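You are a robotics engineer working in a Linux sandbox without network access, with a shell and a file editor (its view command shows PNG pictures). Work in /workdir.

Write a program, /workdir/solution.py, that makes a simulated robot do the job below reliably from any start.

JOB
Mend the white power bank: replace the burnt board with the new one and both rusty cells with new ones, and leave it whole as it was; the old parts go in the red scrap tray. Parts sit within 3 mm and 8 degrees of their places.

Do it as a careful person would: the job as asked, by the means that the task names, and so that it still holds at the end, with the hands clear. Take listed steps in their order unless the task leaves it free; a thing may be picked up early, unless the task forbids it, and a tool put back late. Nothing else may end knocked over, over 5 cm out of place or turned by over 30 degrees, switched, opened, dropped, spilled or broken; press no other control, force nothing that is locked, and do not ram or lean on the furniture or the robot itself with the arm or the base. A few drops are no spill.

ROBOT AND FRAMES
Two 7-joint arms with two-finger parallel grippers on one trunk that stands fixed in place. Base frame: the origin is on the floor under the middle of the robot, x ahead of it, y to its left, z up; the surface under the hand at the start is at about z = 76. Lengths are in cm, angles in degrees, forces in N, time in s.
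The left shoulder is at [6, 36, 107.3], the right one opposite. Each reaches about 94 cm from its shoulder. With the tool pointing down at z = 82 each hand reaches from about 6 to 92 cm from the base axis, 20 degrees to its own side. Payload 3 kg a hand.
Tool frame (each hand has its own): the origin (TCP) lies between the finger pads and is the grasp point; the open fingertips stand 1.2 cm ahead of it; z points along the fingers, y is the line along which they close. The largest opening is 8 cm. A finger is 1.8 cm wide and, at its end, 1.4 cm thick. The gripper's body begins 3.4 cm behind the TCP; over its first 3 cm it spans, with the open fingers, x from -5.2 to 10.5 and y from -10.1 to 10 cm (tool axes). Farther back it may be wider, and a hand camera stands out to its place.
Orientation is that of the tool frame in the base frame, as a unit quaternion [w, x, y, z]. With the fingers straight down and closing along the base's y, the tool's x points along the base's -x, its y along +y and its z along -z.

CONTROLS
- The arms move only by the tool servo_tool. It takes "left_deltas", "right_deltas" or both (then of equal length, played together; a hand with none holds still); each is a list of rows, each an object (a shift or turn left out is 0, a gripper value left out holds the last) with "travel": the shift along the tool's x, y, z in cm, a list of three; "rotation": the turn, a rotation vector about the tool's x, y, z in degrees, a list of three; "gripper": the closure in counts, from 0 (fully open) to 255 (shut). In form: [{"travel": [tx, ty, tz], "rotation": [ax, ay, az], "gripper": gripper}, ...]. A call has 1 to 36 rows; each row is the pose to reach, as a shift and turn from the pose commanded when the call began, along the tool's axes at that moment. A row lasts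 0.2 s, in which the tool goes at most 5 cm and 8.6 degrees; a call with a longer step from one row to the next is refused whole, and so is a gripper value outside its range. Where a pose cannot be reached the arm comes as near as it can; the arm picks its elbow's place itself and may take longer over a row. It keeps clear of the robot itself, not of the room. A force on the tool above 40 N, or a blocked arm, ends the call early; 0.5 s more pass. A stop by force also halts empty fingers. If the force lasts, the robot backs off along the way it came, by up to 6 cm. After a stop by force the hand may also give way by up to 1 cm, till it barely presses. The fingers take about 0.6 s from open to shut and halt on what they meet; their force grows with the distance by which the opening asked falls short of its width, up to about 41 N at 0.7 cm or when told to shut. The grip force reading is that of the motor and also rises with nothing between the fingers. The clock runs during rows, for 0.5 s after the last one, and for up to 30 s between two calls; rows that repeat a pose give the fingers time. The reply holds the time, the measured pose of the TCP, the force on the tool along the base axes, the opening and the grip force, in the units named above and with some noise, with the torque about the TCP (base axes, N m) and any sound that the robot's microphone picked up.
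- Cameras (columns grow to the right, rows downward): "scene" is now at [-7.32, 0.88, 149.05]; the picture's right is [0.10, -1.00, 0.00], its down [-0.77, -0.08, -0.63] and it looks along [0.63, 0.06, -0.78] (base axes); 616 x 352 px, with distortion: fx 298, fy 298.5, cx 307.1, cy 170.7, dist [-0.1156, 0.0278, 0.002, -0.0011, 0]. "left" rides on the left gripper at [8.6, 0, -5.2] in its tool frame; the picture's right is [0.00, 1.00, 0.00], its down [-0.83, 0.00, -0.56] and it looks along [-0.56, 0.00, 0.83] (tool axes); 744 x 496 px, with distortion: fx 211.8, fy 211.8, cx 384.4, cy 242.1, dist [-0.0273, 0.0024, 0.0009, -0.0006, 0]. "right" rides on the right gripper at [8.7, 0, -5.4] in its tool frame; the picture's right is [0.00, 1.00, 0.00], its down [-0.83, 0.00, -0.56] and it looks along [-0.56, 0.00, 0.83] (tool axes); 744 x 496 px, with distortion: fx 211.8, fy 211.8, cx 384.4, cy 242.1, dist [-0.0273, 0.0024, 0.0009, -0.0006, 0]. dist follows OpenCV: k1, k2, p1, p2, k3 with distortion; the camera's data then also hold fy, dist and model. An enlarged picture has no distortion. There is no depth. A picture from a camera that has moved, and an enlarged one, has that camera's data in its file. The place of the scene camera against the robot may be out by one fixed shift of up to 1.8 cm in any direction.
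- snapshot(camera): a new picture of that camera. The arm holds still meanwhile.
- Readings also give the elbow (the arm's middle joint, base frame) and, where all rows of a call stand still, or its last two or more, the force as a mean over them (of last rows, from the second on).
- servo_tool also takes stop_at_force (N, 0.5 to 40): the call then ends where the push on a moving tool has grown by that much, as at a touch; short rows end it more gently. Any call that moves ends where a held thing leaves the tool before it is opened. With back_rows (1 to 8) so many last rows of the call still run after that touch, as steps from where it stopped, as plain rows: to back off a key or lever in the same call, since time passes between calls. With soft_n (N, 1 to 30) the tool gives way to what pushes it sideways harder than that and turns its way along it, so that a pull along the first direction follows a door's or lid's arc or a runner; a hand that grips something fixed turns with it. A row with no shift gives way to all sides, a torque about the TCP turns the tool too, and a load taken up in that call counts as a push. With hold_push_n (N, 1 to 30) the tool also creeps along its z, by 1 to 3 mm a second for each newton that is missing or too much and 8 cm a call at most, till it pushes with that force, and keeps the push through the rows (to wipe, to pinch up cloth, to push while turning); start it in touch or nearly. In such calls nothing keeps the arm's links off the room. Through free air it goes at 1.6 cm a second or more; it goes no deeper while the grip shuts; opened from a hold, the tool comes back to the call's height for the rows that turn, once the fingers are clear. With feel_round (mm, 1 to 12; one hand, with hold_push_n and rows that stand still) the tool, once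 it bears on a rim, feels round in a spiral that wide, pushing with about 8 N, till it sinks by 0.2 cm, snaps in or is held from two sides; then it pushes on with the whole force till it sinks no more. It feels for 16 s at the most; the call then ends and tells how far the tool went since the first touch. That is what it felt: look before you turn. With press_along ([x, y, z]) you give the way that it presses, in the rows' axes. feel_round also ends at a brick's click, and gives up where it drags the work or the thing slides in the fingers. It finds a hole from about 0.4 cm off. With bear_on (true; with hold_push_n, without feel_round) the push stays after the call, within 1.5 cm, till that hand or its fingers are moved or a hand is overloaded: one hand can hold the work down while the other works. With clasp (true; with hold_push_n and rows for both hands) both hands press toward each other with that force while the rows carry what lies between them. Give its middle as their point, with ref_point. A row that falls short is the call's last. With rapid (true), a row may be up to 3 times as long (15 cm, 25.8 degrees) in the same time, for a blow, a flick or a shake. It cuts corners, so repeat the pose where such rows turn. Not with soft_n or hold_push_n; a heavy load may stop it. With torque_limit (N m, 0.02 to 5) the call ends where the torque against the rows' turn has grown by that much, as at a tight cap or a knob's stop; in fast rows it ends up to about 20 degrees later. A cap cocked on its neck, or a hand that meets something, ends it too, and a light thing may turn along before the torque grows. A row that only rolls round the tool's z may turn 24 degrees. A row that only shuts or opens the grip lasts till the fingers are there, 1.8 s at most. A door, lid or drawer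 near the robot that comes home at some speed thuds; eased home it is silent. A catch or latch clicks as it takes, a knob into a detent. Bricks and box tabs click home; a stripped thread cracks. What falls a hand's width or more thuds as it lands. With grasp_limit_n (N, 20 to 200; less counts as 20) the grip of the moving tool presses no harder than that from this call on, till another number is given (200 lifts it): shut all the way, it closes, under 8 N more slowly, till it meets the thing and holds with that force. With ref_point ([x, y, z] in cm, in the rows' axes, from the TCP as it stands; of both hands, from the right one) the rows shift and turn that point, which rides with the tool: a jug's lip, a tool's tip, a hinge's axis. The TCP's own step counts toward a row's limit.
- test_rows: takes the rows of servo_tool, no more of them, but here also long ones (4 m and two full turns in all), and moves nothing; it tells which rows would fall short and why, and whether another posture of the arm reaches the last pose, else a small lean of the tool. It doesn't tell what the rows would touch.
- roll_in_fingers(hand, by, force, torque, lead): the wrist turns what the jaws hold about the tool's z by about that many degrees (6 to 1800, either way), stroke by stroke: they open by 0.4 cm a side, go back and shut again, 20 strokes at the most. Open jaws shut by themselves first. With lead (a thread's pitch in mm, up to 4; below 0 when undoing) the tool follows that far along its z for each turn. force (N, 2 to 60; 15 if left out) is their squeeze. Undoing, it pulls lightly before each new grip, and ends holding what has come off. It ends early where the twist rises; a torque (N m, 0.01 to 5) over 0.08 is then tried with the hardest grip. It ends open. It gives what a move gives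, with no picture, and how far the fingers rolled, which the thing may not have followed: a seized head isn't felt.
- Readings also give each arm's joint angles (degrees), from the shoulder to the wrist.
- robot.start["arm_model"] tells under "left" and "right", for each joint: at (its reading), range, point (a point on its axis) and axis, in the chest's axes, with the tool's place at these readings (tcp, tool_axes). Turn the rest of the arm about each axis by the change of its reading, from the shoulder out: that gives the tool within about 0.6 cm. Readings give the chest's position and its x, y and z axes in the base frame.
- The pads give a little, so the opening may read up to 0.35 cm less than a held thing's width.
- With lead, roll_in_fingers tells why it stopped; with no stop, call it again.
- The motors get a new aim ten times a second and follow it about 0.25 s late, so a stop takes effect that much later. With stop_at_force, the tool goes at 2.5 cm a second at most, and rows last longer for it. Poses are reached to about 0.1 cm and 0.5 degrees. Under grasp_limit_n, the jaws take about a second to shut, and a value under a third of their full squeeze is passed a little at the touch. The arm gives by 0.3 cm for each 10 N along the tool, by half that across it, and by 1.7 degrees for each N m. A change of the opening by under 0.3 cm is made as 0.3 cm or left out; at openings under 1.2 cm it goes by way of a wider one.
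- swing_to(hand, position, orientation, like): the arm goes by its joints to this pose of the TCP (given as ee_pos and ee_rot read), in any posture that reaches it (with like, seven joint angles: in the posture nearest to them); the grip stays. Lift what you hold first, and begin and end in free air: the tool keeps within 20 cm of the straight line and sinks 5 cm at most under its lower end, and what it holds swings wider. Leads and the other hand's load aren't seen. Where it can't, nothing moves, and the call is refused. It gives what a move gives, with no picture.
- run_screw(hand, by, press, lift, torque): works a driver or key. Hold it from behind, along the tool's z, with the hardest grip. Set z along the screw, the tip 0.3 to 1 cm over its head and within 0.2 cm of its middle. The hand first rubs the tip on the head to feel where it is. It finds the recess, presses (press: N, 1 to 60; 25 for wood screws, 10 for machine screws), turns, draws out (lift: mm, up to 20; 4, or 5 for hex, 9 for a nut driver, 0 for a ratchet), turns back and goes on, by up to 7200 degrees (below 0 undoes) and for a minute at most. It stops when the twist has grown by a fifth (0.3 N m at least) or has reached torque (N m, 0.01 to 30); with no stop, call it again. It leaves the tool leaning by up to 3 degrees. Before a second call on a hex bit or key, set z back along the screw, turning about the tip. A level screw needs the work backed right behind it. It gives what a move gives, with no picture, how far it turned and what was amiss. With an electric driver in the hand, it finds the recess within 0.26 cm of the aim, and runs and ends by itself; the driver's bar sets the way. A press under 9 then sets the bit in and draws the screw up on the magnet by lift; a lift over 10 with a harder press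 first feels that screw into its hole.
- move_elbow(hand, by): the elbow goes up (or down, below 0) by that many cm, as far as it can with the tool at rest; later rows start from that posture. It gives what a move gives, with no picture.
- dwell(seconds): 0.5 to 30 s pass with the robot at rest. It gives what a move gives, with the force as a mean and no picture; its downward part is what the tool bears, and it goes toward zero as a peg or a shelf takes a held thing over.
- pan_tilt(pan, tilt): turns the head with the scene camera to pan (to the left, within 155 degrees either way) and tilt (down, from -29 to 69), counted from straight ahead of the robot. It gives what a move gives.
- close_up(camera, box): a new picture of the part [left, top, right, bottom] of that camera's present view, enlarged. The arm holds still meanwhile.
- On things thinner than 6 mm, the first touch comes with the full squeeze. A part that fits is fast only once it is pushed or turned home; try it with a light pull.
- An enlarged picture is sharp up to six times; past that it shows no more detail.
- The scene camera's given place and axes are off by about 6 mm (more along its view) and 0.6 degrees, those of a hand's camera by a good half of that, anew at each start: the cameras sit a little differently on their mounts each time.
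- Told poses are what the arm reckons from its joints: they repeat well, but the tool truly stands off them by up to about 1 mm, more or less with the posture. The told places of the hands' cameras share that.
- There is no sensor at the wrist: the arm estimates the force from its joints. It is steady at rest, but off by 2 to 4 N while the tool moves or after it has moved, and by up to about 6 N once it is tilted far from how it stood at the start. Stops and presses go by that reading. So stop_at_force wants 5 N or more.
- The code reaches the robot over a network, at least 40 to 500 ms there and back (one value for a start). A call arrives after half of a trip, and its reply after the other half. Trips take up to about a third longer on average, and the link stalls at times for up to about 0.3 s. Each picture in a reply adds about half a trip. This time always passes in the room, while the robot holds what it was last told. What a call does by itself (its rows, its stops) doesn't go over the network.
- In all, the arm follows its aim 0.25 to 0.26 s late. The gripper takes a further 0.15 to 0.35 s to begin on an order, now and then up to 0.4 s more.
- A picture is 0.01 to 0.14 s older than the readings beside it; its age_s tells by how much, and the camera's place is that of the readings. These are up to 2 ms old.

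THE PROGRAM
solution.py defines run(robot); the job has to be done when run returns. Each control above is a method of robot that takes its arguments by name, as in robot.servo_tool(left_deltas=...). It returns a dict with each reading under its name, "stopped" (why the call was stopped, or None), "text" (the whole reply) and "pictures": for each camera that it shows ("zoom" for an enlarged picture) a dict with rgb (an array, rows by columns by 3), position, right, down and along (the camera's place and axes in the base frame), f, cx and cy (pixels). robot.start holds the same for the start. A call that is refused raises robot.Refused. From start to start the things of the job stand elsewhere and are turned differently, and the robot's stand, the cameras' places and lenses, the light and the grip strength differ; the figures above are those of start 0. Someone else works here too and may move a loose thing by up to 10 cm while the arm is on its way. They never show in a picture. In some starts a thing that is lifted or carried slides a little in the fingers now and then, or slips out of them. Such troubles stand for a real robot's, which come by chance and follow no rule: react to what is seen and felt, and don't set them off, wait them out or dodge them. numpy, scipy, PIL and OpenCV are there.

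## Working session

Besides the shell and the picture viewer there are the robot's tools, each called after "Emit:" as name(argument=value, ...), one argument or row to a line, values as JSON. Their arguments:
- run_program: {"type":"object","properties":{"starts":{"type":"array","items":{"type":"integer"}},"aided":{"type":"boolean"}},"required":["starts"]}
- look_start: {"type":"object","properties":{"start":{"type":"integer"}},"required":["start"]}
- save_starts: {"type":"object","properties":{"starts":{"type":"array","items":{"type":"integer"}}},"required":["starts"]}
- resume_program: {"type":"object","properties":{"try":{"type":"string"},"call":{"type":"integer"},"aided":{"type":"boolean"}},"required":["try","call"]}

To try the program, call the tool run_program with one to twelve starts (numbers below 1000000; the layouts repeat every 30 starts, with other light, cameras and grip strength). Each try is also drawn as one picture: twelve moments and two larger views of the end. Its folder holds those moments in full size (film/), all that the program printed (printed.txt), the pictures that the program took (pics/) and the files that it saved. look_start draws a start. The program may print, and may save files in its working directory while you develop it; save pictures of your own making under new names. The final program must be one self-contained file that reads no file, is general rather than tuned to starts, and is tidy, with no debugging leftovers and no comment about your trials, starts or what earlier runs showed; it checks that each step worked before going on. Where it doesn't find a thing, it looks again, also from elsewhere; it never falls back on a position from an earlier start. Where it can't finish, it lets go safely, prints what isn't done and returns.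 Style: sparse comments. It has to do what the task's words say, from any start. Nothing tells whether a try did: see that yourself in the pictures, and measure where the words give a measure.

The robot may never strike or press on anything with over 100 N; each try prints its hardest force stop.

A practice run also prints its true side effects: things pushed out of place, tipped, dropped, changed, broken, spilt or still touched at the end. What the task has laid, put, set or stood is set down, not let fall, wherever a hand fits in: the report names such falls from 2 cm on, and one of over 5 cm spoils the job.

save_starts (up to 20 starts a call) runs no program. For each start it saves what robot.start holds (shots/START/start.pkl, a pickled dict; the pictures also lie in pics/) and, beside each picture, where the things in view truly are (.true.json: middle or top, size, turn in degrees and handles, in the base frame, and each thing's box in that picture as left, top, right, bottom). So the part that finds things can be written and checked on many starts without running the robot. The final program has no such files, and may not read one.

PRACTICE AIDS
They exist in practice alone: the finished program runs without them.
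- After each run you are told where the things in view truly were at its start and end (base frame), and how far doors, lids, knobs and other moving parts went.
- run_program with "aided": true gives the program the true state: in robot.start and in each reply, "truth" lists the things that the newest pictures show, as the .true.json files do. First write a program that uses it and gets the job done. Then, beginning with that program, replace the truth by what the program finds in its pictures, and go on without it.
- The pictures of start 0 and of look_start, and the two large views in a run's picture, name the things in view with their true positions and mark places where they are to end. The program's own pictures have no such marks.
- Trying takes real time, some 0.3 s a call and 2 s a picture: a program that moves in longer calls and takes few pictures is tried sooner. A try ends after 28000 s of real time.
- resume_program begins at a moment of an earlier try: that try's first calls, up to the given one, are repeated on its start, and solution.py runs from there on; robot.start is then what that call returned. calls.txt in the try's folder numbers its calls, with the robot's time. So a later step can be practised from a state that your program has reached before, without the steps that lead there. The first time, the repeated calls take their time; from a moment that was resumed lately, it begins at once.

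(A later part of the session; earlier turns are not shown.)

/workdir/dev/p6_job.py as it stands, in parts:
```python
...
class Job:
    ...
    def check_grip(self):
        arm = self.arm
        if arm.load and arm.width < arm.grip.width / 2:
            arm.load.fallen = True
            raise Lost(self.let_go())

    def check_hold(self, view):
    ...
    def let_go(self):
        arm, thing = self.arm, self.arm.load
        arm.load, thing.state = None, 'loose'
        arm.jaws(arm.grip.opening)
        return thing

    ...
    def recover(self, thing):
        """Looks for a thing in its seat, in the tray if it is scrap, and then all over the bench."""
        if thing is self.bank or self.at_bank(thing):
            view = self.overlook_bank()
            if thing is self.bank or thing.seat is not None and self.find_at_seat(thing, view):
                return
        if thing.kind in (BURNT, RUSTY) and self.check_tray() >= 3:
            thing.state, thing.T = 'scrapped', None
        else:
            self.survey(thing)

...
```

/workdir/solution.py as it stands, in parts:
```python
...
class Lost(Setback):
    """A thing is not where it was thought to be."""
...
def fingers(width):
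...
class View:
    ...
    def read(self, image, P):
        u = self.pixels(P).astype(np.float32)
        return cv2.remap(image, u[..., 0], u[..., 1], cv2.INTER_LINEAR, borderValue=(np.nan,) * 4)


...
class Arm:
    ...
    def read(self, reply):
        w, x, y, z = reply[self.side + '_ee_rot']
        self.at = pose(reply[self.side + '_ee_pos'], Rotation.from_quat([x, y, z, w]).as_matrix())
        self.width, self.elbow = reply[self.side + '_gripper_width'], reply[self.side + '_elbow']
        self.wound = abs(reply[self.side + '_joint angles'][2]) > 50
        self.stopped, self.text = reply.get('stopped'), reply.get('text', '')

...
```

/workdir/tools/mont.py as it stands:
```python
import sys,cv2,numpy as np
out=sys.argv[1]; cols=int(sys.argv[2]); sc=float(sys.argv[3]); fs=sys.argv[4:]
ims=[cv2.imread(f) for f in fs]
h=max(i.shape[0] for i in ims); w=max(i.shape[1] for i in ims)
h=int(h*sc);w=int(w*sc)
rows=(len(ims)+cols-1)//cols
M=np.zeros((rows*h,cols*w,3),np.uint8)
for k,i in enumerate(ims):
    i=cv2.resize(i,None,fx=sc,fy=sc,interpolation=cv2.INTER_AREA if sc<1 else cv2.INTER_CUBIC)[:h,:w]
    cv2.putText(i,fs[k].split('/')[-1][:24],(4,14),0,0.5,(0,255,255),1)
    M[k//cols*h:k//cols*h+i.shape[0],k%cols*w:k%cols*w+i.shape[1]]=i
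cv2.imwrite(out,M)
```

```bash
cd /workdir && awk '/STEP 9 /,/STEP 10/' runs/052_start1083/log.txt | cut -c1-260
```

```text
[193 402s] STEP 9 fitting the second new cell  (real 778s)
[195 402s]   plan new cell left (array([-0. , -5.7,  0. ,  0. ]), 1.75, 0.0) [ 61.6   -0.89  81.78  -0.95  -0.47 -15.36]
[199 409s]     fit050 CELL v1 sp0.40 share 0.93 d [ 0.07  0.04 -0.15  0.8   0.7   0.99] at [61.7  -0.91 75.94] h-14.4 l0.0
[201 412s]     fit051 CELL v2 sp0.40 share 0.92 d [ 0.01  0.03  0.02 -0.01 -0.05 -0.89] at [61.71 -0.88 75.95] h-15.3 l0.1
[204 418s]   jaws 0 -> 1.75 [61.68 -0.87 81.69]
[205 420s]   picked new cell w 1.75 hold [-0.03  0.    0.04  0.    0.24  0.  ]
[206 420s]   choose (array([ 49.99,  -0.02,  84.51,  -0.22,  -0.02, -89.91]), 'lean 0')
[209 425s]     fit052 BANK v1 sp0.10 share 0.89 d [-0.01 -0.04 -0.02 -0.    0.01 -0.01] at [49.96  1.02 75.95] h-89.9 l0.0
[209 425s]     fit053 CELL v1 sp0.05 share 0.88 d [ 0.   -0.    0.02 -0.01  0.02  0.  ] at [49.99 -0.02 88.32] h-89.5 l0.2
[209 425s]     fit054 CELL v1 sp0.40 share 0.88 d [ 0.   -0.    0.02 -0.02  0.04 -0.  ] at [49.99 -0.02 88.32] h-89.5 l0.2
[209 425s]   hold True [-0.02 -0.    0.06 -0.01  0.26  0.  ] w 1.75
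[212 432s]     fit055 BANK v1 sp0.10 share 0.82 d [-0.01  0.04 -0.02 -0.    0.04 -0.01] at [49.99  1.03 75.93] h-89.9 l0.1
[212 432s]     fit056 CELL v1 sp0.05 share 0.85 d [ 0.01  0.   -0.   -0.01  0.06 -0.  ] at [49.94  0.04 81.02] h-90.0 l0.0
[212 432s]     fit057 CELL v1 sp0.40 share 0.85 d [ 0.08  0.   -0.03 -0.02  0.39  0.  ] at [49.95  0.14 81.05] h-90.0 l0.3
[212 432s]   hold True [-0.01  0.    0.05 -0.01  0.32 -0.  ] w 1.75
[215 437s]     fit058 BANK v1 sp0.10 share 0.86 d [ 0.04 -0.01 -0.01 -0.    0.04  0.  ] at [49.99  0.99 75.91] h-89.9 l0.1
[215 437s]     fit059 CELL v1 sp0.05 share 0.90 d [ 0.01  0.   -0.   -0.02  0.05  0.  ] at [49.94  0.01 80.65] h-90.0 l0.0
[215 437s]     fit060 CELL v1 sp0.40 share 0.80 d [ 0.06  0.   -0.03 -0.01  0.3   0.  ] at [49.93  0.09 80.68] h-90.0 l0.2
[215 437s]   hold True [-0.01  0.    0.05 -0.02  0.37  0.  ] w 1.75
[217 442s]   settled [-0.    0.01  0.02 -0.01 -0.07  0.24]
[219 446s]     servo_tool {'stop_at_force': 6} STOP: stopped in row 7 (left hand): the force on the tool changed by as much as was asked; the commanded pose now lies on the row's line, as far along as the tool got [] [50.01, -0.06, 85.71] F [-0.6, 1.0, 4.0] w 
[219 446s]   lower short 1.25 [ 0.    0.03 -1.25 -0.01 -0.07  0.07]
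[220 446s]     fit061 CELL v1 sp0.05 share 0.92 d [ 0.    0.   -0.01 -0.01  0.02 -0.  ] at [50.01 -0.06 79.97] h-90.0 l0.0
[220 446s]     fit062 CELL v1 sp0.40 share 0.90 d [ 0.04 -0.   -0.02 -0.02  0.23 -0.  ] at [50.01  0.   79.99] h-90.0 l0.2
[220 446s]   hold True [-0.    0.    0.04 -0.01  0.39 -0.  ] w 1.75
[221 455s]     servo_tool {'hold_push_n': 10, 'feel_round': 3} STOP: stopped in row 3 (left hand): it sank and bears again, or is held from two sides; the commanded pose is now the measured one [] [49.76, -0.09, 84.51] F [1.6, 0.2, 0.4] w 1.75
[221 455s]     ODD ['the left tool went since the first touch: [-0.25, -0.03, 0.0]']
[224 459s]     fit063 BANK v1 sp0.10 share 0.84 d [-0.02 -0.01  0.02 -0.01  0.02 -0.01] at [49.97  1.01 75.93] h-89.9 l0.1
[224 459s]     fit064 CELL v1 sp0.10 share 0.90 d [-0.04  0.    0.02 -0.11 -0.11 -0.07] at [49.97 -0.01 78.75] h-90.0 l0.1
[224 459s]   seated True 0.93 [-0.03 -0.    0.02 -0.11 -0.11 -0.07]
[224 459s] STEP 10 putting the spacer back  (real 894s)
```

```bash
cd /workdir && cat dev/p[1-6]_*.py > solution.py && awk 'length>120' solution.py | wc -l && python -c "
import ast,sys
src=open('solution.py').read(); t=ast.parse(src)
names=[n.id for n in ast.walk(t) if isinstance(n,ast.Name) and isinstance(n.ctx,ast.Load)]+[n.attr for n in ast.walk(t) if isinstance(n,ast.Attribute)]
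defs=[n.name for n in ast.walk(t) if isinstance(n,(ast.FunctionDef,ast.ClassDef))]+[n.id for b in t.body if isinstance(b,ast.Assign) for x in b.targets for n in ast.walk(x) if isinstance(n,ast.Name)]
print([d for d in defs if d not in names and not d.startswith('__')])
"; grep -n "open(\|pickle\|print(\|truth\|imwrite" solution.py; md5sum solution.py; wc -l solution.py; ls runs/052_start1081 | grep -v "^fit\|^state\|^view\|^survey"; sed -n '115,124p' runs/052_start1081/calls.txt | cut -c1-300
```

```text
0
['run']
1720:            print(f'Stopped: {problem}. Not done: ' + ', '.join(name for name, _ in steps[done:-1]) + '.')
1722:    print('The power bank is mended and the old parts are in the scrap tray.')
babc31700e4fdb5a08dec43c27263910  solution.py
1722 solution.py
calls.txt
film
film.png
log.txt
pics
printed.txt
solution.py
115 250.2 s servo_tool
116 252.2 s servo_tool
117 254.2 s servo_tool
118 255.6 s servo_tool
119 257.8 s servo_tool
120 259.7 s servo_tool
121 261.1 s servo_tool
122 264.6 s servo_tool
123 264.9 s close_up
124 268.7 s test_rows
```

```bash
cd /workdir && python - <<'EOF'
p='dev/p6_job.py'; s=open(p).read()
a="""            arm.load.fallen = True
            raise Lost(self.let_go())
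"""
b="""            print(f'The {arm.load.name} has slipped out of the fingers.')
            arm.load.fallen = True
            raise Lost(self.let_go())
"""
assert s.count(a)==1; s=s.replace(a,b)
a='''and then all over the bench."""
'''
b='''and then all over the bench."""
        print(f'The {thing.name} is not where it should be; looking for it.')
'''
assert s.count(a)==1; s=s.replace(a,b)
open(p,'w').write(s)
EOF
cat dev/p[1-6]_*.py > solution.py && python -c "import ast;ast.parse(open('solution.py').read())" && md5sum solution.py && cp solution.py final_v1.py
```

```text
5c8280316f860911a53b6fed1fa3b305  solution.py
```

Emit:
run_program(
  starts=[1088,1089,1090,1091,1092,1093,1094,1095,1096,1097],
)

```text
start 1088: the program ran to its end; ended at 680 s after 336 calls; force stops 0; side effects: none; picture: runs/053_start1088/film.png
truly, at the start (base frame, cm): green cell middle [40.9, -3.0, 79.2], turned -178.0 degrees; green cell middle [39.6, -14.9, 79.2], turned 89.0 degrees; new board middle [39.6, -29.5, 76.6], turned -88.0 degrees; white outer shell middle [50.0, -9.0, 83.5], turned -90.0 degrees; burnt board middle [50.0, -9.0, 86.4], turned -90.0 degrees; scrap top [50.0, 9.5, 76.4], turned -90.0 degrees; red scrap tray middle [50.0, 9.5, 77.2], turned -90.0 degrees; warming plate dial middle [68.0, 15.8, 79.1], turned to -90.0 degrees (shut -90.0, open 90.0); warming plate key middle [68.6, 10.2, 79.3], slid to -0.0 (shut 0.0, open 0.2); new parts stand middle [49.6, -27.5, 76.7], turned -90.0 degrees; alcohol dish middle [69.0, -33.0, 84.4], slid to -0.0 (shut 0.0, open 0.7); warming plate middle [75.3, 18.0, 79.7], turned -90.0 degrees; blue bench vice middle [50.9, -9.0, 78.0], turned -90.0 degrees; cell charger key middle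 [70.2, -5.3, 78.6], slid to -0.0 (shut 0.0, open 0.2); alcohol dispenser middle [69.0, -33.0, 79.7], turned 90.0 degrees; glue tin lid middle [69.0, -23.0, 77.7], turned 90.0 degrees
truly, at the end (base frame, cm): green cell middle [50.1, -10.0, 82.0], turned 167.0 degrees; green cell middle [50.1, -5.9, 82.0], turned 121.0 degrees; orange cell spacer middle [50.1, -9.0, 85.6], turned -90.0 degrees; new board middle [50.0, -9.0, 86.4], turned -90.0 degrees; white outer shell middle [50.0, -9.0, 83.5], turned -90.0 degrees; burnt board middle [49.8, 11.4, 77.0], turned -179.0 degrees; rusty cell middle [50.4, 7.1, 77.3], turned -92.0 degrees; rusty cell middle [50.3, 13.9, 77.3], turned 91.0 degrees; scrap top [49.9, 9.4, 76.4], turned -90.0 degrees; new parts stand middle [49.6, -27.5, 76.7], turned -90.0 degrees; alcohol dish middle [69.0, -33.0, 84.4], slid to -0.0 (shut 0.0, open 0.7); ultraviolet lamp box key middle [68.7, 38.0, 77.9], slid to -0.0 (shut 0.0, open 0.2); alcohol dispenser middle [69.0, -33.0, 79.7], turned 90.0 degrees; ultraviolet box lid middle [75.1, 45.0, 82.1], turned to -0.0 degrees (shut 0.0, open 100.0); blue back cover middle [71.5, -55.1, 76.1], turned -2.0 degrees; ultraviolet lamp box middle [75.3, 45.0, 78.8], turned -90.0 degrees
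truly, parts that move: warming plate dial turns from -90 (shut) to 90 (open) degrees: -90 at the start, -90 to -90 on the way, -90 at the end; warming plate key slides from 0 (shut) to 2 (open) mm: -0 at the start, -0 to -0 on the way, -0 at the end; alcohol dish slides from 0 (shut) to 7 (open) mm: -0 at the start, -0 to -0 on the way, -0 at the end; cell charger key slides from 0 (shut) to 2 (open) mm: -0 at the start, -0 to -0 on the way, -0 at the end; ultraviolet lamp box key slides from 0 (shut) to 2 (open) mm: -0 at the start, -0 to -0 on the way, -0 at the end; ultraviolet box lid turns from 0 (shut) to 100 (open) degrees: -0 at the start, -0 to -0 on the way, -0 at the end; screen cleaner spray trigger turns from 0 (shut) to 20 (open) degrees: -0 at the start, -0 to -0 on the way, -0 at the end
The power bank is mended and the old parts are in the scrap tray.

start 1089: the program ran to its end; ended at 579 s after 332 calls; force stops 0; side effects: none; picture: runs/053_start1089/film.png
truly, at the start (base frame, cm): green cell middle [60.5, 0.7, 79.2], turned -17.0 degrees; green cell middle [60.3, -6.7, 79.2], turned -98.0 degrees; new board middle [37.5, -11.1, 76.6], turned -73.0 degrees; white outer shell middle [50.0, 6.0, 83.5], turned -90.0 degrees; burnt board middle [50.0, 6.0, 86.4], turned -90.0 degrees; scrap top [50.0, 24.5, 76.4], turned -90.0 degrees; alcohol dish middle [69.0, -18.0, 84.4], slid to -0.0 (shut 0.0, open 0.7); new parts stand middle [49.6, -12.5, 76.7], turned -90.0 degrees; alcohol dispenser middle [69.0, -18.0, 79.7], turned 90.0 degrees; glue tin lid middle [69.0, -8.0, 77.7], turned 90.0 degrees; tool pot middle [69.5, 1.2, 80.9], turned 90.0 degrees; tin of ultraviolet glue middle [69.0, -8.0, 77.0], turned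 90.0 degrees; blue bench vice middle [50.9, 6.0, 78.0], turned -90.0 degrees; red scrap tray middle [50.0, 24.5, 77.2], turned -90.0 degrees; screen cleaner spray trigger middle [83.6, 2.5, 94.0], turned to -0.0 degrees (shut 0.0, open 20.0); screen cleaner spray middle [80.5, 2.5, 87.2], turned -180.0 degrees
truly, at the end (base frame, cm): green cell middle [50.0, 9.2, 82.0], turned -92.0 degrees; green cell middle [50.0, 4.9, 82.0], turned -82.0 degrees; orange cell spacer middle [50.1, 6.0, 85.6], turned -90.0 degrees; new board middle [50.1, 6.0, 86.4], turned -90.0 degrees; white outer shell middle [50.0, 6.0, 83.5], turned -90.0 degrees; burnt board middle [49.9, 26.4, 77.0], turned 0.0 degrees; rusty cell middle [48.9, 19.6, 77.3], turned 78.0 degrees; rusty cell middle [50.3, 28.7, 77.3], turned 87.0 degrees; scrap top [50.0, 24.3, 76.4], turned -90.0 degrees; red scrap tray middle [50.0, 24.3, 77.2], turned -90.0 degrees; ultraviolet lamp box key middle [68.7, 53.0, 77.9], slid to -0.0 (shut 0.0, open 0.2); warming plate dial middle [68.0, 30.8, 79.1], turned to -90.0 degrees (shut -90.0, open 90.0); ultraviolet box lid middle [75.1, 60.0, 82.1], turned to -0.0 degrees (shut 0.0, open 100.0); blue back cover middle [71.5, -40.1, 76.1], turned -2.0 degrees; warming plate key middle [68.6, 25.2, 79.3], slid to -0.0 (shut 0.0, open 0.2)
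truly, parts that move: alcohol dish slides from 0 (shut) to 7 (open) mm: -0 at the start, -0 to -0 on the way, -0 at the end; screen cleaner spray trigger turns from 0 (shut) to 20 (open) degrees: -0 at the start, -0 to -0 on the way, -0 at the end; ultraviolet lamp box key slides from 0 (shut) to 2 (open) mm: -0 at the start, -0 to -0 on the way, -0 at the end; warming plate dial turns from -90 (shut) to 90 (open) degrees: -90 at the start, -90 to -90 on the way, -90 at the end; ultraviolet box lid turns from 0 (shut) to 100 (open) degrees: -0 at the start, -0 to -0 on the way, -0 at the end; cell charger key slides from 0 (shut) to 2 (open) mm: -0 at the start, -0 to -0 on the way, -0 at the end; warming plate key slides from 0 (shut) to 2 (open) mm: -0 at the start, -0 to -0 on the way, -0 at the end
The power bank is mended and the old parts are in the scrap tray.

start 1090: the program ran to its end; ended at 594 s after 341 calls; force stops 0; side effects: none; picture: runs/053_start1090/film.png
truly, at the start (base frame, cm): green cell middle [59.7, -11.6, 79.2], turned 15.0 degrees; green cell middle [40.4, -12.6, 79.2], turned -56.0 degrees; new board middle [62.5, -21.8, 76.6], turned -98.0 degrees; white outer shell middle [50.0, 1.0, 83.5], turned -90.0 degrees; burnt board middle [50.0, 1.0, 86.4], turned -90.0 degrees; scrap top [50.0, 19.5, 76.4], turned -90.0 degrees; alcohol dish middle [69.0, -23.0, 84.4], slid to -0.0 (shut 0.0, open 0.7); warming plate key middle [68.6, 20.2, 79.3], slid to -0.0 (shut 0.0, open 0.2); warming plate dial middle [68.0, 25.8, 79.1], turned to -90.0 degrees (shut -90.0, open 90.0); red scrap tray middle [50.0, 19.5, 77.2], turned -90.0 degrees; alcohol dispenser middle [69.0, -23.0, 79.7], turned 90.0 degrees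; warming plate middle [75.3, 28.0, 79.7], turned -90.0 degrees; screen cleaner spray trigger middle [83.6, -2.5, 94.0], turned to -0.0 degrees (shut 0.0, open 20.0); glue tin lid middle [69.0, -13.0, 77.7], turned 90.0 degrees; tin of ultraviolet glue middle [69.0, -13.0, 77.0], turned 90.0 degrees; cell charger key middle [70.2, 4.7, 78.6], slid to -0.0 (shut 0.0, open 0.2)
truly, at the end (base frame, cm): green cell middle [50.0, 0.0, 82.0], turned 31.0 degrees; green cell middle [50.0, 4.1, 82.0], turned -41.0 degrees; orange cell spacer middle [50.0, 1.0, 85.6], turned -90.0 degrees; new board middle [50.1, 1.1, 86.4], turned -90.0 degrees; white outer shell middle [50.0, 1.0, 83.5], turned -90.0 degrees; burnt board middle [49.8, 22.2, 77.0], turned -2.0 degrees; rusty cell middle [50.5, 15.2, 77.3], turned 89.0 degrees; rusty cell middle [48.7, 24.7, 77.3], turned 95.0 degrees; scrap top [49.9, 20.1, 76.4], turned -91.0 degrees; ultraviolet lamp box key middle [68.7, 48.0, 77.9], slid to -0.0 (shut 0.0, open 0.2); red scrap tray middle [49.9, 20.1, 77.2], turned -91.0 degrees; ultraviolet box lid middle [75.1, 55.0, 82.1], turned to -0.0 degrees (shut 0.0, open 100.0); blue back cover middle [71.5, -45.1, 76.1], turned -2.0 degrees; alcohol dish middle [69.0, -23.0, 84.4], slid to -0.0 (shut 0.0, open 0.7); new parts stand middle [49.6, -17.5, 76.7], turned -90.0 degrees; warming plate dial middle [68.0, 25.8, 79.1], turned to -90.0 degrees (shut -90.0, open 90.0)
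truly, parts that move: alcohol dish slides from 0 (shut) to 7 (open) mm: -0 at the start, -0 to -0 on the way, -0 at the end; warming plate key slides from 0 (shut) to 2 (open) mm: -0 at the start, -0 to -0 on the way, -0 at the end; warming plate dial turns from -90 (shut) to 90 (open) degrees: -90 at the start, -90 to -90 on the way, -90 at the end; screen cleaner spray trigger turns from 0 (shut) to 20 (open) degrees: -0 at the start, -0 to -0 on the way, -0 at the end; cell charger key slides from 0 (shut) to 2 (open) mm: -0 at the start, -0 to -0 on the way, -0 at the end; ultraviolet lamp box key slides from 0 (shut) to 2 (open) mm: -0 at the start, -0 to -0 on the way, -0 at the end; ultraviolet box lid turns from 0 (shut) to 100 (open) degrees: -0 at the start, -0 to -0 on the way, -0 at the end
The power bank is mended and the old parts are in the scrap tray.

start 1091: the program ran to its end; ended at 580 s after 326 calls; force stops 0; side effects: none; picture: runs/053_start1091/film.png
truly, at the start (base frame, cm): green cell middle [43.5, -16.8, 79.2], turned 42.0 degrees; green cell middle [62.9, -29.8, 79.2], turned 70.0 degrees; new board middle [44.3, -5.2, 76.6], turned -135.0 degrees; white outer shell middle [55.0, 1.0, 83.5], turned -90.0 degrees; burnt board middle [55.0, 1.0, 86.4], turned -90.0 degrees; scrap top [55.0, 19.5, 76.4], turned -90.0 degrees; red scrap tray middle [55.0, 19.5, 77.2], turned -90.0 degrees; warming plate dial middle [73.0, 25.8, 79.1], turned to -90.0 degrees (shut -90.0, open 90.0); warming plate key middle [73.6, 20.2, 79.3], slid to -0.0 (shut 0.0, open 0.2); new parts stand middle [54.6, -17.5, 76.7], turned -90.0 degrees; alcohol dish middle [74.0, -23.0, 84.4], slid to -0.0 (shut 0.0, open 0.7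); warming plate middle [80.3, 28.0, 79.7], turned -90.0 degrees; ultraviolet lamp box key middle [73.7, 48.0, 77.9], slid to -0.0 (shut 0.0, open 0.2); alcohol dispenser middle [74.0, -23.0, 79.7], turned 90.0 degrees; blue bench vice middle [55.9, 1.0, 78.0], turned -90.0 degrees; glue tin lid middle [74.0, -13.0, 77.7], turned 90.0 degrees
truly, at the end (base frame, cm): green cell middle [55.0, 4.2, 82.0], turned 28.0 degrees; green cell middle [55.0, 0.0, 82.0], turned 90.0 degrees; orange cell spacer middle [55.0, 1.0, 85.6], turned -90.0 degrees; new board middle [55.0, 1.0, 86.4], turned -90.0 degrees; white outer shell middle [55.0, 1.0, 83.5], turned -90.0 degrees; burnt board middle [55.0, 21.6, 77.0], turned 0.0 degrees; rusty cell middle [56.4, 16.0, 77.3], turned -92.0 degrees; rusty cell middle [54.5, 23.7, 77.3], turned 89.0 degrees; scrap top [55.0, 19.6, 76.4], turned -90.0 degrees; ultraviolet lamp box key middle [73.7, 48.0, 77.9], slid to -0.0 (shut 0.0, open 0.2); red scrap tray middle [55.0, 19.6, 77.2], turned -90.0 degrees
truly, parts that move: warming plate dial turns from -90 (shut) to 90 (open) degrees: -90 at the start, -90 to -90 on the way, -90 at the end; warming plate key slides from 0 (shut) to 2 (open) mm: -0 at the start, -0 to -0 on the way, -0 at the end; alcohol dish slides from 0 (shut) to 7 (open) mm: -0 at the start, -0 to -0 on the way, -0 at the end; ultraviolet lamp box key slides from 0 (shut) to 2 (open) mm: -0 at the start, -0 to -0 on the way, -0 at the end; screen cleaner spray trigger turns from 0 (shut) to 20 (open) degrees: -0 at the start, -0 to -0 on the way, -0 at the end; cell charger key slides from 0 (shut) to 2 (open) mm: -0 at the start, -0 to -0 on the way, -0 at the end; ultraviolet box lid turns from 0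 (shut) to 100 (open) degrees: -0 at the start, -0 to -0 on the way, -0 at the end
The power bank is mended and the old parts are in the scrap tray.

start 1092: the program ran to its end; ended at 741 s after 346 calls; force stops 0; side effects: none; picture: runs/053_start1092/film.png
truly, at the start (base frame, cm): green cell middle [62.5, -12.2, 79.2], turned -43.0 degrees; green cell middle [62.4, -17.4, 79.2], turned 48.0 degrees; new board middle [53.9, -12.5, 78.0], turned 78.0 degrees; white outer shell middle [55.0, 6.0, 83.5], turned -90.0 degrees; burnt board middle [55.0, 6.0, 86.4], turned -90.0 degrees; scrap top [55.0, 24.5, 76.4], turned -90.0 degrees; alcohol dish middle [74.0, -18.0, 84.4], slid to -0.0 (shut 0.0, open 0.7); alcohol dispenser middle [74.0, -18.0, 79.7], turned 90.0 degrees; red scrap tray middle [55.0, 24.5, 77.2], turned -90.0 degrees; glue tin lid middle [74.0, -8.0, 77.7], turned 90.0 degrees; tin of ultraviolet glue middle [74.0, -8.0, 77.0], turned 90.0 degrees; new parts stand middle [53.4, -10.6, 76.7], turned -91.0 degrees; warming plate dial middle [73.0, 30.8, 79.1], turned to -90.0 degrees (shut -90.0, open 90.0); warming plate key middle [73.6, 25.2, 79.3], slid to -0.0 (shut 0.0, open 0.2); glue brush middle [82.0, -12.1, 76.6], turned 96.0 degrees; tool pot middle [74.5, 1.2, 80.9], turned 90.0 degrees
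truly, at the end (base frame, cm): green cell middle [55.0, 5.0, 82.0], turned -50.0 degrees; green cell middle [55.0, 9.2, 82.0], turned 5.0 degrees; orange cell spacer middle [55.0, 6.0, 85.6], turned -90.0 degrees; new board middle [55.0, 6.1, 86.4], turned -90.0 degrees; white outer shell middle [55.0, 6.0, 83.5], turned -90.0 degrees; burnt board middle [55.0, 26.7, 77.0], turned 0.0 degrees; rusty cell middle [55.7, 20.1, 77.3], turned -105.0 degrees; rusty cell middle [54.4, 28.4, 77.3], turned 88.0 degrees; scrap top [55.0, 24.7, 76.4], turned -90.0 degrees; red scrap tray middle [55.0, 24.7, 77.2], turned -90.0 degrees; ultraviolet lamp box key middle [73.7, 53.0, 77.9], slid to -0.0 (shut 0.0, open 0.2)
truly, parts that move: alcohol dish slides from 0 (shut) to 7 (open) mm: -0 at the start, -0 to -0 on the way, -0 at the end; warming plate dial turns from -90 (shut) to 90 (open) degrees: -90 at the start, -90 to -90 on the way, -90 at the end; warming plate key slides from 0 (shut) to 2 (open) mm: -0 at the start, -0 to -0 on the way, -0 at the end; screen cleaner spray trigger turns from 0 (shut) to 20 (open) degrees: -0 at the start, -0 to -0 on the way, -0 at the end; ultraviolet lamp box key slides from 0 (shut) to 2 (open) mm: -0 at the start, -0 to -0 on the way, -0 at the end; cell charger key slides from 0 (shut) to 2 (open) mm: -0 at the start, -0 to -0 on the way, -0 at the end; ultraviolet box lid turns from 0 (shut) to 100 (open) degrees: -0 at the start, -0 to -0 on the way, -0 at the end
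The power bank is mended and the old parts are in the scrap tray.

start 1093: the program ran to its end; ended at 603 s after 315 calls; force stops 0; side effects: none; picture: runs/053_start1093/film.png
truly, at the start (base frame, cm): green cell middle [42.1, -5.9, 79.2], turned -66.0 degrees; green cell middle [65.9, 1.0, 79.2], turned -166.0 degrees; new board middle [45.1, -16.1, 76.6], turned -89.0 degrees; white outer shell middle [55.0, -4.0, 83.5], turned -90.0 degrees; burnt board middle [55.0, -4.0, 86.4], turned -90.0 degrees; scrap top [55.0, 14.5, 76.4], turned -90.0 degrees; alcohol dish middle [74.0, -28.0, 84.4], slid to -0.0 (shut 0.0, open 0.7); alcohol dispenser middle [74.0, -28.0, 79.7], turned 90.0 degrees; new parts stand middle [54.6, -22.5, 76.7], turned -90.0 degrees; glue tin lid middle [74.0, -18.0, 77.7], turned 90.0 degrees; red scrap tray middle [55.0, 14.5, 77.2], turned -90.0 degrees; tin of ultraviolet glue middle [74.0, -18.0, 77.0], turned 90.0 degrees; tool pot middle [74.5, -8.8, 80.9], turned 90.0 degrees; warming plate dial middle [73.0, 20.8, 79.1], turned to -90.0 degrees (shut -90.0, open 90.0); glue brush middle [82.0, -22.1, 76.6], turned 96.0 degrees; screen cleaner spray middle [85.5, -7.5, 87.2], turned -180.0 degrees
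truly, at the end (base frame, cm): green cell middle [55.0, -5.0, 82.0], turned -101.0 degrees; green cell middle [55.0, -0.8, 82.0], turned 140.0 degrees; orange cell spacer middle [55.0, -4.0, 85.6], turned -90.0 degrees; new board middle [55.0, -4.0, 86.4], turned -90.0 degrees; white outer shell middle [55.0, -4.0, 83.5], turned -90.0 degrees; burnt board middle [55.1, 16.8, 77.0], turned 0.0 degrees; rusty cell middle [56.0, 19.5, 77.3], turned 87.0 degrees; rusty cell middle [55.7, 10.2, 77.3], turned -104.0 degrees; scrap top [55.1, 14.9, 76.4], turned -89.0 degrees; new parts stand middle [54.6, -22.5, 76.7], turned -90.0 degrees; ultraviolet lamp box key middle [73.7, 43.0, 77.9], slid to -0.0 (shut 0.0, open 0.2); alcohol dish middle [74.0, -28.0, 84.4], slid to -0.0 (shut 0.0, open 0.7)
truly, parts that move: alcohol dish slides from 0 (shut) to 7 (open) mm: -0 at the start, -0 to -0 on the way, -0 at the end; warming plate dial turns from -90 (shut) to 90 (open) degrees: -90 at the start, -90 to -90 on the way, -90 at the end; screen cleaner spray trigger turns from 0 (shut) to 20 (open) degrees: -0 at the start, -0 to -0 on the way, -0 at the end; cell charger key slides from 0 (shut) to 2 (open) mm: -0 at the start, -0 to -0 on the way, -0 at the end; ultraviolet lamp box key slides from 0 (shut) to 2 (open) mm: -0 at the start, -0 to -0 on the way, -0 at the end; warming plate key slides from 0 (shut) to 2 (open) mm: -0 at the start, -0 to -0 on the way, -0 at the end; ultraviolet box lid turns from 0 (shut) to 100 (open) degrees: -0 at the start, -0 to -0 on the way, -0 at the end
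The power bank is mended and the old parts are in the scrap tray.

start 1094: the program ran to its end; ended at 729 s after 366 calls; force stops 0; side effects: none; picture: runs/053_start1094/film.png
truly, at the start (base frame, cm): green cell middle [50.7, 0.9, 79.2], turned -47.0 degrees; green cell middle [70.4, -12.1, 79.2], turned -138.0 degrees; new board middle [47.6, -12.7, 76.6], turned 160.0 degrees; white outer shell middle [60.0, 1.0, 83.5], turned -90.0 degrees; burnt board middle [60.0, 1.0, 86.4], turned -90.0 degrees; scrap top [60.0, 19.5, 76.4], turned -90.0 degrees; new parts stand middle [59.6, -17.5, 76.7], turned -90.0 degrees; alcohol dish middle [79.0, -23.0, 84.4], slid to -0.0 (shut 0.0, open 0.7); red scrap tray middle [60.0, 19.5, 77.2], turned -90.0 degrees; alcohol dispenser middle [79.0, -23.0, 79.7], turned 90.0 degrees; blue bench vice middle [60.9, 1.0, 78.0], turned -90.0 degrees; glue tin lid middle [79.0, -13.0, 77.7], turned 90.0 degrees; warming plate dial middle [78.0, 25.8, 79.1], turned to -90.0 degrees (shut -90.0, open 90.0); tin of ultraviolet glue middle [79.0, -13.0, 77.0], turned 90.0 degrees; warming plate key middle [78.6, 20.2, 79.3], slid to -0.0 (shut 0.0, open 0.2); tool pot middle [79.5, -3.8, 80.9], turned 90.0 degrees
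truly, at the end (base frame, cm): green cell middle [60.1, -0.1, 82.0], turned 13.0 degrees; green cell middle [60.0, 4.2, 82.0], turned -124.0 degrees; orange cell spacer middle [60.0, 1.0, 85.6], turned -90.0 degrees; new board middle [60.0, 1.0, 86.4], turned -90.0 degrees; white outer shell middle [60.0, 1.0, 83.5], turned -90.0 degrees; burnt board middle [59.9, 21.6, 77.0], turned 0.0 degrees; rusty cell middle [60.9, 15.2, 77.3], turned -104.0 degrees; rusty cell middle [59.3, 24.4, 77.3], turned -90.0 degrees; scrap top [60.0, 19.5, 76.4], turned -90.0 degrees
truly, parts that move: alcohol dish slides from 0 (shut) to 7 (open) mm: -0 at the start, -0 to -0 on the way, -0 at the end; warming plate dial turns from -90 (shut) to 90 (open) degrees: -90 at the start, -90 to -90 on the way, -90 at the end; warming plate key slides from 0 (shut) to 2 (open) mm: -0 at the start, -0 to -0 on the way, -0 at the end; screen cleaner spray trigger turns from 0 (shut) to 20 (open) degrees: -0 at the start, -0 to -0 on the way, -0 at the end; cell charger key slides from 0 (shut) to 2 (open) mm: -0 at the start, -0 to -0 on the way, -0 at the end; ultraviolet lamp box key slides from 0 (shut) to 2 (open) mm: -0 at the start, -0 to -0 on the way, -0 at the end; ultraviolet box lid turns from 0 (shut) to 100 (open) degrees: -0 at the start, -0 to -0 on the way, -0 at the end
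The new board is not where it should be; looking for it.
The power bank is mended and the old parts are in the scrap tray.

start 1095: the program ran to its end; ended at 641 s after 326 calls; force stops 0; side effects: none; picture: runs/053_start1095/film.png
truly, at the start (base frame, cm): green cell middle [62.9, -11.8, 79.2], turned 9.0 degrees; green cell middle [69.1, 8.2, 79.2], turned -44.0 degrees; new board middle [44.1, -23.4, 76.6], turned 32.0 degrees; white outer shell middle [55.0, 1.0, 83.5], turned -90.0 degrees; burnt board middle [55.0, 1.0, 86.4], turned -90.0 degrees; scrap top [55.0, 19.5, 76.4], turned -90.0 degrees; alcohol dish middle [74.0, -23.0, 84.4], slid to -0.0 (shut 0.0, open 0.7); new parts stand middle [54.6, -17.5, 76.7], turned -90.0 degrees; warming plate dial middle [73.0, 25.8, 79.1], turned to -90.0 degrees (shut -90.0, open 90.0); warming plate key middle [73.6, 20.2, 79.3], slid to -0.0 (shut 0.0, open 0.2); alcohol dispenser middle [74.0, -23.0, 79.7], turned 90.0 degrees; red scrap tray middle [55.0, 19.5, 77.2], turned -90.0 degrees; glue tin lid middle [74.0, -13.0, 77.7], turned 90.0 degrees; blue bench vice middle [55.9, 1.0, 78.0], turned -90.0 degrees; warming plate middle [80.3, 28.0, 79.7], turned -90.0 degrees; tool pot middle [74.5, -3.8, 80.9], turned 90.0 degrees
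truly, at the end (base frame, cm): green cell middle [55.0, 0.0, 82.0], turned 31.0 degrees; green cell middle [55.0, 4.2, 82.0], turned -58.0 degrees; orange cell spacer middle [55.0, 0.9, 85.6], turned -90.0 degrees; new board middle [55.0, 0.9, 86.4], turned -90.0 degrees; white outer shell middle [55.0, 1.0, 83.5], turned -90.0 degrees; burnt board middle [55.0, 21.6, 77.0], turned 0.0 degrees; rusty cell middle [54.4, 24.3, 77.3], turned 90.0 degrees; rusty cell middle [56.0, 15.4, 77.3], turned 75.0 degrees; scrap top [55.0, 19.6, 76.4], turned -90.0 degrees; ultraviolet lamp box key middle [73.7, 48.0, 77.9], slid to -0.0 (shut 0.0, open 0.2); red scrap tray middle [55.0, 19.6, 77.2], turned -90.0 degrees
truly, parts that move: alcohol dish slides from 0 (shut) to 7 (open) mm: -0 at the start, -0 to -0 on the way, -0 at the end; warming plate dial turns from -90 (shut) to 90 (open) degrees: -90 at the start, -90 to -90 on the way, -90 at the end; warming plate key slides from 0 (shut) to 2 (open) mm: -0 at the start, -0 to -0 on the way, -0 at the end; screen cleaner spray trigger turns from 0 (shut) to 20 (open) degrees: -0 at the start, -0 to -0 on the way, -0 at the end; ultraviolet lamp box key slides from 0 (shut) to 2 (open) mm: -0 at the start, -0 to -0 on the way, -0 at the end; cell charger key slides from 0 (shut) to 2 (open) mm: -0 at the start, -0 to -0 on the way, -0 at the end; ultraviolet box lid turns from 0 (shut) to 100 (open) degrees: -0 at the start, -0 to -0 on the way, -0 at the end
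The power bank is mended and the old parts are in the scrap tray.

start 1096: the program ran to its end; ended at 603 s after 343 calls; force stops 0; side effects: none; picture: runs/053_start1096/film.png
truly, at the start (base frame, cm): green cell middle [73.8, 8.9, 79.2], turned 163.0 degrees; green cell middle [48.1, 3.4, 79.2], turned -87.0 degrees; new board middle [58.3, -10.3, 77.4], turned -17.0 degrees; white outer shell middle [60.0, 6.0, 83.5], turned -90.0 degrees; burnt board middle [60.0, 6.0, 86.4], turned -90.0 degrees; scrap top [60.0, 24.5, 76.4], turned -90.0 degrees; alcohol dish middle [79.0, -18.0, 84.4], slid to -0.0 (shut 0.0, open 0.7); new parts stand middle [61.6, -15.3, 76.7], turned -113.0 degrees; alcohol dispenser middle [79.0, -18.0, 79.7], turned 90.0 degrees; glue tin lid middle [79.0, -8.0, 77.7], turned 90.0 degrees; tin of ultraviolet glue middle [79.0, -8.0, 77.0], turned 90.0 degrees; red scrap tray middle [60.0, 24.5, 77.2], turned -90.0 degrees; tool pot middle [79.5, 1.2, 80.9], turned 90.0 degrees; glue brush middle [87.0, -12.1, 76.6], turned 96.0 degrees; blue bench vice middle [60.9, 6.0, 78.0], turned -90.0 degrees; warming plate dial middle [78.0, 30.8, 79.1], turned to -90.0 degrees (shut -90.0, open 90.0)
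truly, at the end (base frame, cm): green cell middle [60.0, 5.0, 82.0], turned 143.0 degrees; green cell middle [60.0, 9.2, 82.0], turned -134.0 degrees; orange cell spacer middle [60.0, 6.0, 85.6], turned -90.0 degrees; new board middle [60.1, 6.0, 86.4], turned -90.0 degrees; white outer shell middle [60.0, 6.0, 83.5], turned -90.0 degrees; burnt board middle [60.1, 26.6, 77.0], turned 0.0 degrees; rusty cell middle [60.0, 20.1, 77.3], turned -105.0 degrees; rusty cell middle [59.0, 29.0, 77.3], turned 89.0 degrees; scrap top [60.0, 24.5, 76.4], turned -90.0 degrees; red scrap tray middle [60.0, 24.5, 77.2], turned -90.0 degrees
truly, parts that move: alcohol dish slides from 0 (shut) to 7 (open) mm: -0 at the start, -0 to -0 on the way, -0 at the end; warming plate dial turns from -90 (shut) to 90 (open) degrees: -90 at the start, -90 to -90 on the way, -90 at the end; screen cleaner spray trigger turns from 0 (shut) to 20 (open) degrees: -0 at the start, -0 to -0 on the way, -0 at the end; cell charger key slides from 0 (shut) to 2 (open) mm: -0 at the start, -0 to -0 on the way, -0 at the end; warming plate key slides from 0 (shut) to 2 (open) mm: -0 at the start, -0 to -0 on the way, -0 at the end; ultraviolet lamp box key slides from 0 (shut) to 2 (open) mm: -0 at the start, -0 to -0 on the way, -0 at the end; ultraviolet box lid turns from 0 (shut) to 100 (open) degrees: -0 at the start, -0 to -0 on the way, -0 at the end
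The power bank is mended and the old parts are in the scrap tray.

start 1097: the program ran to its end; ended at 578 s after 322 calls; force stops 0; side effects: none; picture: runs/053_start1097/film.png
truly, at the start (base frame, cm): green cell middle [42.6, -24.7, 79.2], turned 70.0 degrees; green cell middle [43.9, -15.2, 79.2], turned -139.0 degrees; new board middle [49.5, -29.5, 77.3], turned -13.0 degrees; white outer shell middle [55.0, -9.0, 83.5], turned -90.0 degrees; burnt board middle [55.0, -9.0, 86.4], turned -90.0 degrees; scrap top [55.0, 9.5, 76.4], turned -90.0 degrees; alcohol dish middle [74.0, -33.0, 84.4], slid to -0.0 (shut 0.0, open 0.7); new parts stand middle [56.1, -31.0, 76.7], turned -126.0 degrees; alcohol dispenser middle [74.0, -33.0, 79.7], turned 90.0 degrees; glue tin lid middle [74.0, -23.0, 77.7], turned 90.0 degrees; tin of ultraviolet glue middle [74.0, -23.0, 77.0], turned 90.0 degrees; red scrap tray middle [55.0, 9.5, 77.2], turned -90.0 degrees; tool pot middle [74.5, -13.8, 80.9], turned 90.0 degrees; glue brush middle [82.0, -27.1, 76.6], turned 96.0 degrees; blue bench vice middle [55.9, -9.0, 78.0], turned -90.0 degrees; warming plate dial middle [73.0, 15.8, 79.1], turned to -90.0 degrees (shut -90.0, open 90.0)
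truly, at the end (base frame, cm): green cell middle [55.0, -5.8, 82.0], turned 61.0 degrees; green cell middle [55.1, -10.0, 82.0], turned -125.0 degrees; orange cell spacer middle [55.1, -9.0, 85.6], turned -90.0 degrees; new board middle [55.0, -9.0, 86.4], turned -90.0 degrees; white outer shell middle [55.0, -9.0, 83.5], turned -90.0 degrees; burnt board middle [54.9, 11.8, 77.0], turned -180.0 degrees; rusty cell middle [54.8, 5.1, 77.3], turned -105.0 degrees; rusty cell middle [55.3, 14.4, 77.3], turned 89.0 degrees; scrap top [55.0, 9.7, 76.4], turned -90.0 degrees; new parts stand middle [56.1, -31.0, 76.7], turned -126.0 degrees; alcohol dish middle [74.0, -33.0, 84.4], slid to -0.0 (shut 0.0, open 0.7); ultraviolet lamp box key middle [73.7, 38.0, 77.9], slid to -0.0 (shut 0.0, open 0.2); alcohol dispenser middle [74.0, -33.0, 79.7], turned 90.0 degrees
truly, parts that move: alcohol dish slides from 0 (shut) to 7 (open) mm: -0 at the start, -0 to -0 on the way, -0 at the end; warming plate dial turns from -90 (shut) to 90 (open) degrees: -90 at the start, -90 to -90 on the way, -90 at the end; ultraviolet lamp box key slides from 0 (shut) to 2 (open) mm: -0 at the start, -0 to -0 on the way, -0 at the end; screen cleaner spray trigger turns from 0 (shut) to 20 (open) degrees: -0 at the start, -0 to -0 on the way, -0 at the end; cell charger key slides from 0 (shut) to 2 (open) mm: -0 at the start, -0 to -0 on the way, -0 at the end; warming plate key slides from 0 (shut) to 2 (open) mm: -0 at the start, -0 to -0 on the way, -0 at the end; ultraviolet box lid turns from 0 (shut) to 100 (open) degrees: -0 at the start, -0 to -0 on the way, -0 at the end
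The power bank is mended and the old parts are in the scrap tray.
```

View /workdir/runs/053_start1094/film.png

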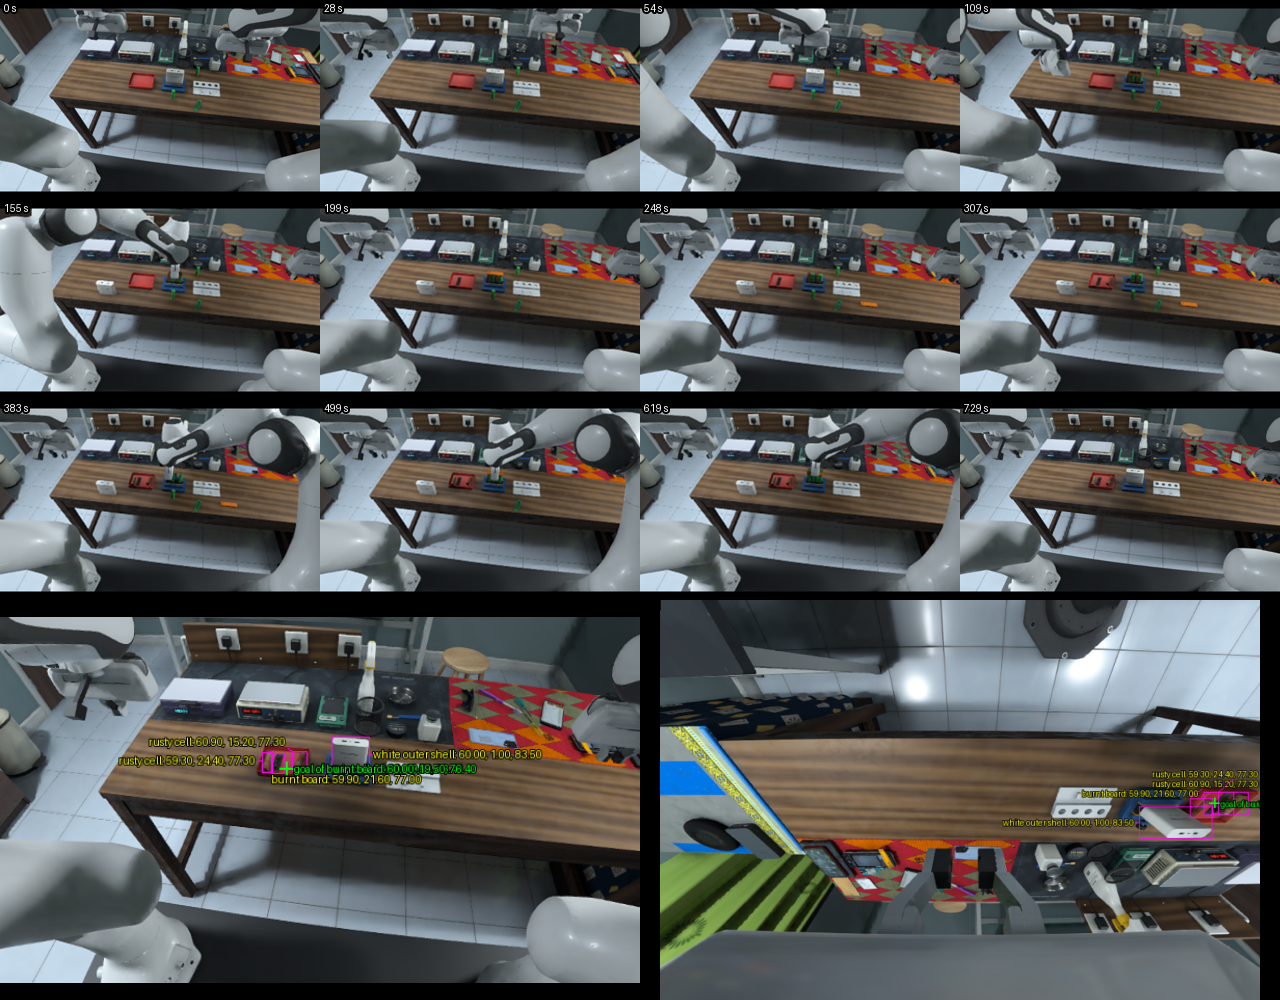

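```bash
cd /workdir && md5sum solution.py runs/053_start1094/solution.py && ls runs/053_start1094/film runs/053_start1094/pics | grep -v json | tr '\n' ' '; cat runs/053_start109[0-7]/printed.txt runs/053_start108[89]/printed.txt | sort | uniq -c
```

```text
5c8280316f860911a53b6fed1fa3b305  solution.py
5c8280316f860911a53b6fed1fa3b305  runs/053_start1094/solution.py
runs/053_start1094/film: 00_0s.png 01_28s.png 02_54s.png 03_109s.png 04_155s.png 05_199s.png 06_248s.png 07_307s.png 08_383s.png 09_499s.png 10_619s.png 11_729s.png  runs/053_start1094/pics: 000_left.png 000_right.png 000_scene.png 002_zoom.png 004_zoom.png 007_zoom.png 009_zoom.png 012_zoom.png 014_zoom.png 019_zoom.png 021_zoom.png 024_zoom.png 026_zoom.png 029_zoom.png 031_zoom.png 036_zoom.png 039_zoom.png 041_zoom.png 043_zoom.png 046_zoom.png 048_zoom.png 051_zoom.png 053_zoom.png 059_zoom.png 066_zoom.png 070_zoom.png 078_zoom.png 081_zoom.png 087_zoom.png 097_zoom.png 100_zoom.png 101_zoom.png 110_zoom.png 118_zoom.png 124_zoom.png 127_zoom.png 135_zoom.png 138_zoom.png 146_zoom.png 155_zoom.png 159_zoom.png 160_zoom.png 169_zoom.png 177_zoom.png 182_zoom.png 186_zoom.png 187_zoom.png 195_zoom.png 202_zoom.png 205_zoom.png 213_zoom.png 217_zoom.png 220_zoom.png 227_zoom.png 233_zoom.png 235_zoom.png 244_zoom.png 247_zoom.png 250_zoom.png 257_zoom.png 262_zoom.png 264_zoom.png 275_zoom.png 278_zoom.png 281_zoom.png 290_zoom.png 294_zoom.png 296_zoom.png 301_zoom.png 303_zoom.png 305_zoom.png 307_zoom.png 309_zoom.png 311_zoom.png 316_zoom.png 318_zoom.png 320_zoom.png 323_zoom.png 325_zoom.png 327_zoom.png 331_zoom.png 333_zoom.png 342_zoom.png 344_zoom.png 351_zoom.png 354_zoom.png 358_zoom.png 368_zoom.png 376_zoom.png 378_zoom.png 385_zoom.png 388_zoom.png 391_zoom.png 402_zoom.png       1 The new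 board is not where it should be; looking for it.
     10 The power bank is mended and the old parts are in the scrap tray.
```

```bash
cd /workdir/runs/053_start1094/pics && python /workdir/tools/mont.py /workdir/pics/m.png 3 0.55 026_zoom.png 290_zoom.png 294_zoom.png 296_zoom.png 309_zoom.png 331_zoom.png 333_zoom.png 342_zoom.png 344_zoom.png && python - <<'EOF'
import json
for k in (294,296,331,333,342,344):
    try:
        d=json.load(open(f'{k:03d}_zoom.json')); print(k,{a:d[a] for a in ('position','along') if a in d})
    except Exception as e: print(k,e)
EOF
```

```text
294 {'position': [44.82, -11.91, 91.15], 'along': [0.5548, -0.1747, -0.8135]}
296 {'position': [39.44, -10.05, 87.0], 'along': [0.5356, -0.1679, -0.8276]}
331 {'position': [45.97, -17.69, 91.37], 'along': [0.5162, -0.2006, -0.8326]}
333 {'position': [40.5, -15.51, 86.99], 'along': [0.5172, -0.2036, -0.8312]}
342 {'position': [45.99, -17.31, 91.41], 'along': [0.5205, -0.2067, -0.8284]}
344 {'position': [40.39, -15.46, 87.02], 'along': [0.5269, -0.1876, -0.829]}
```

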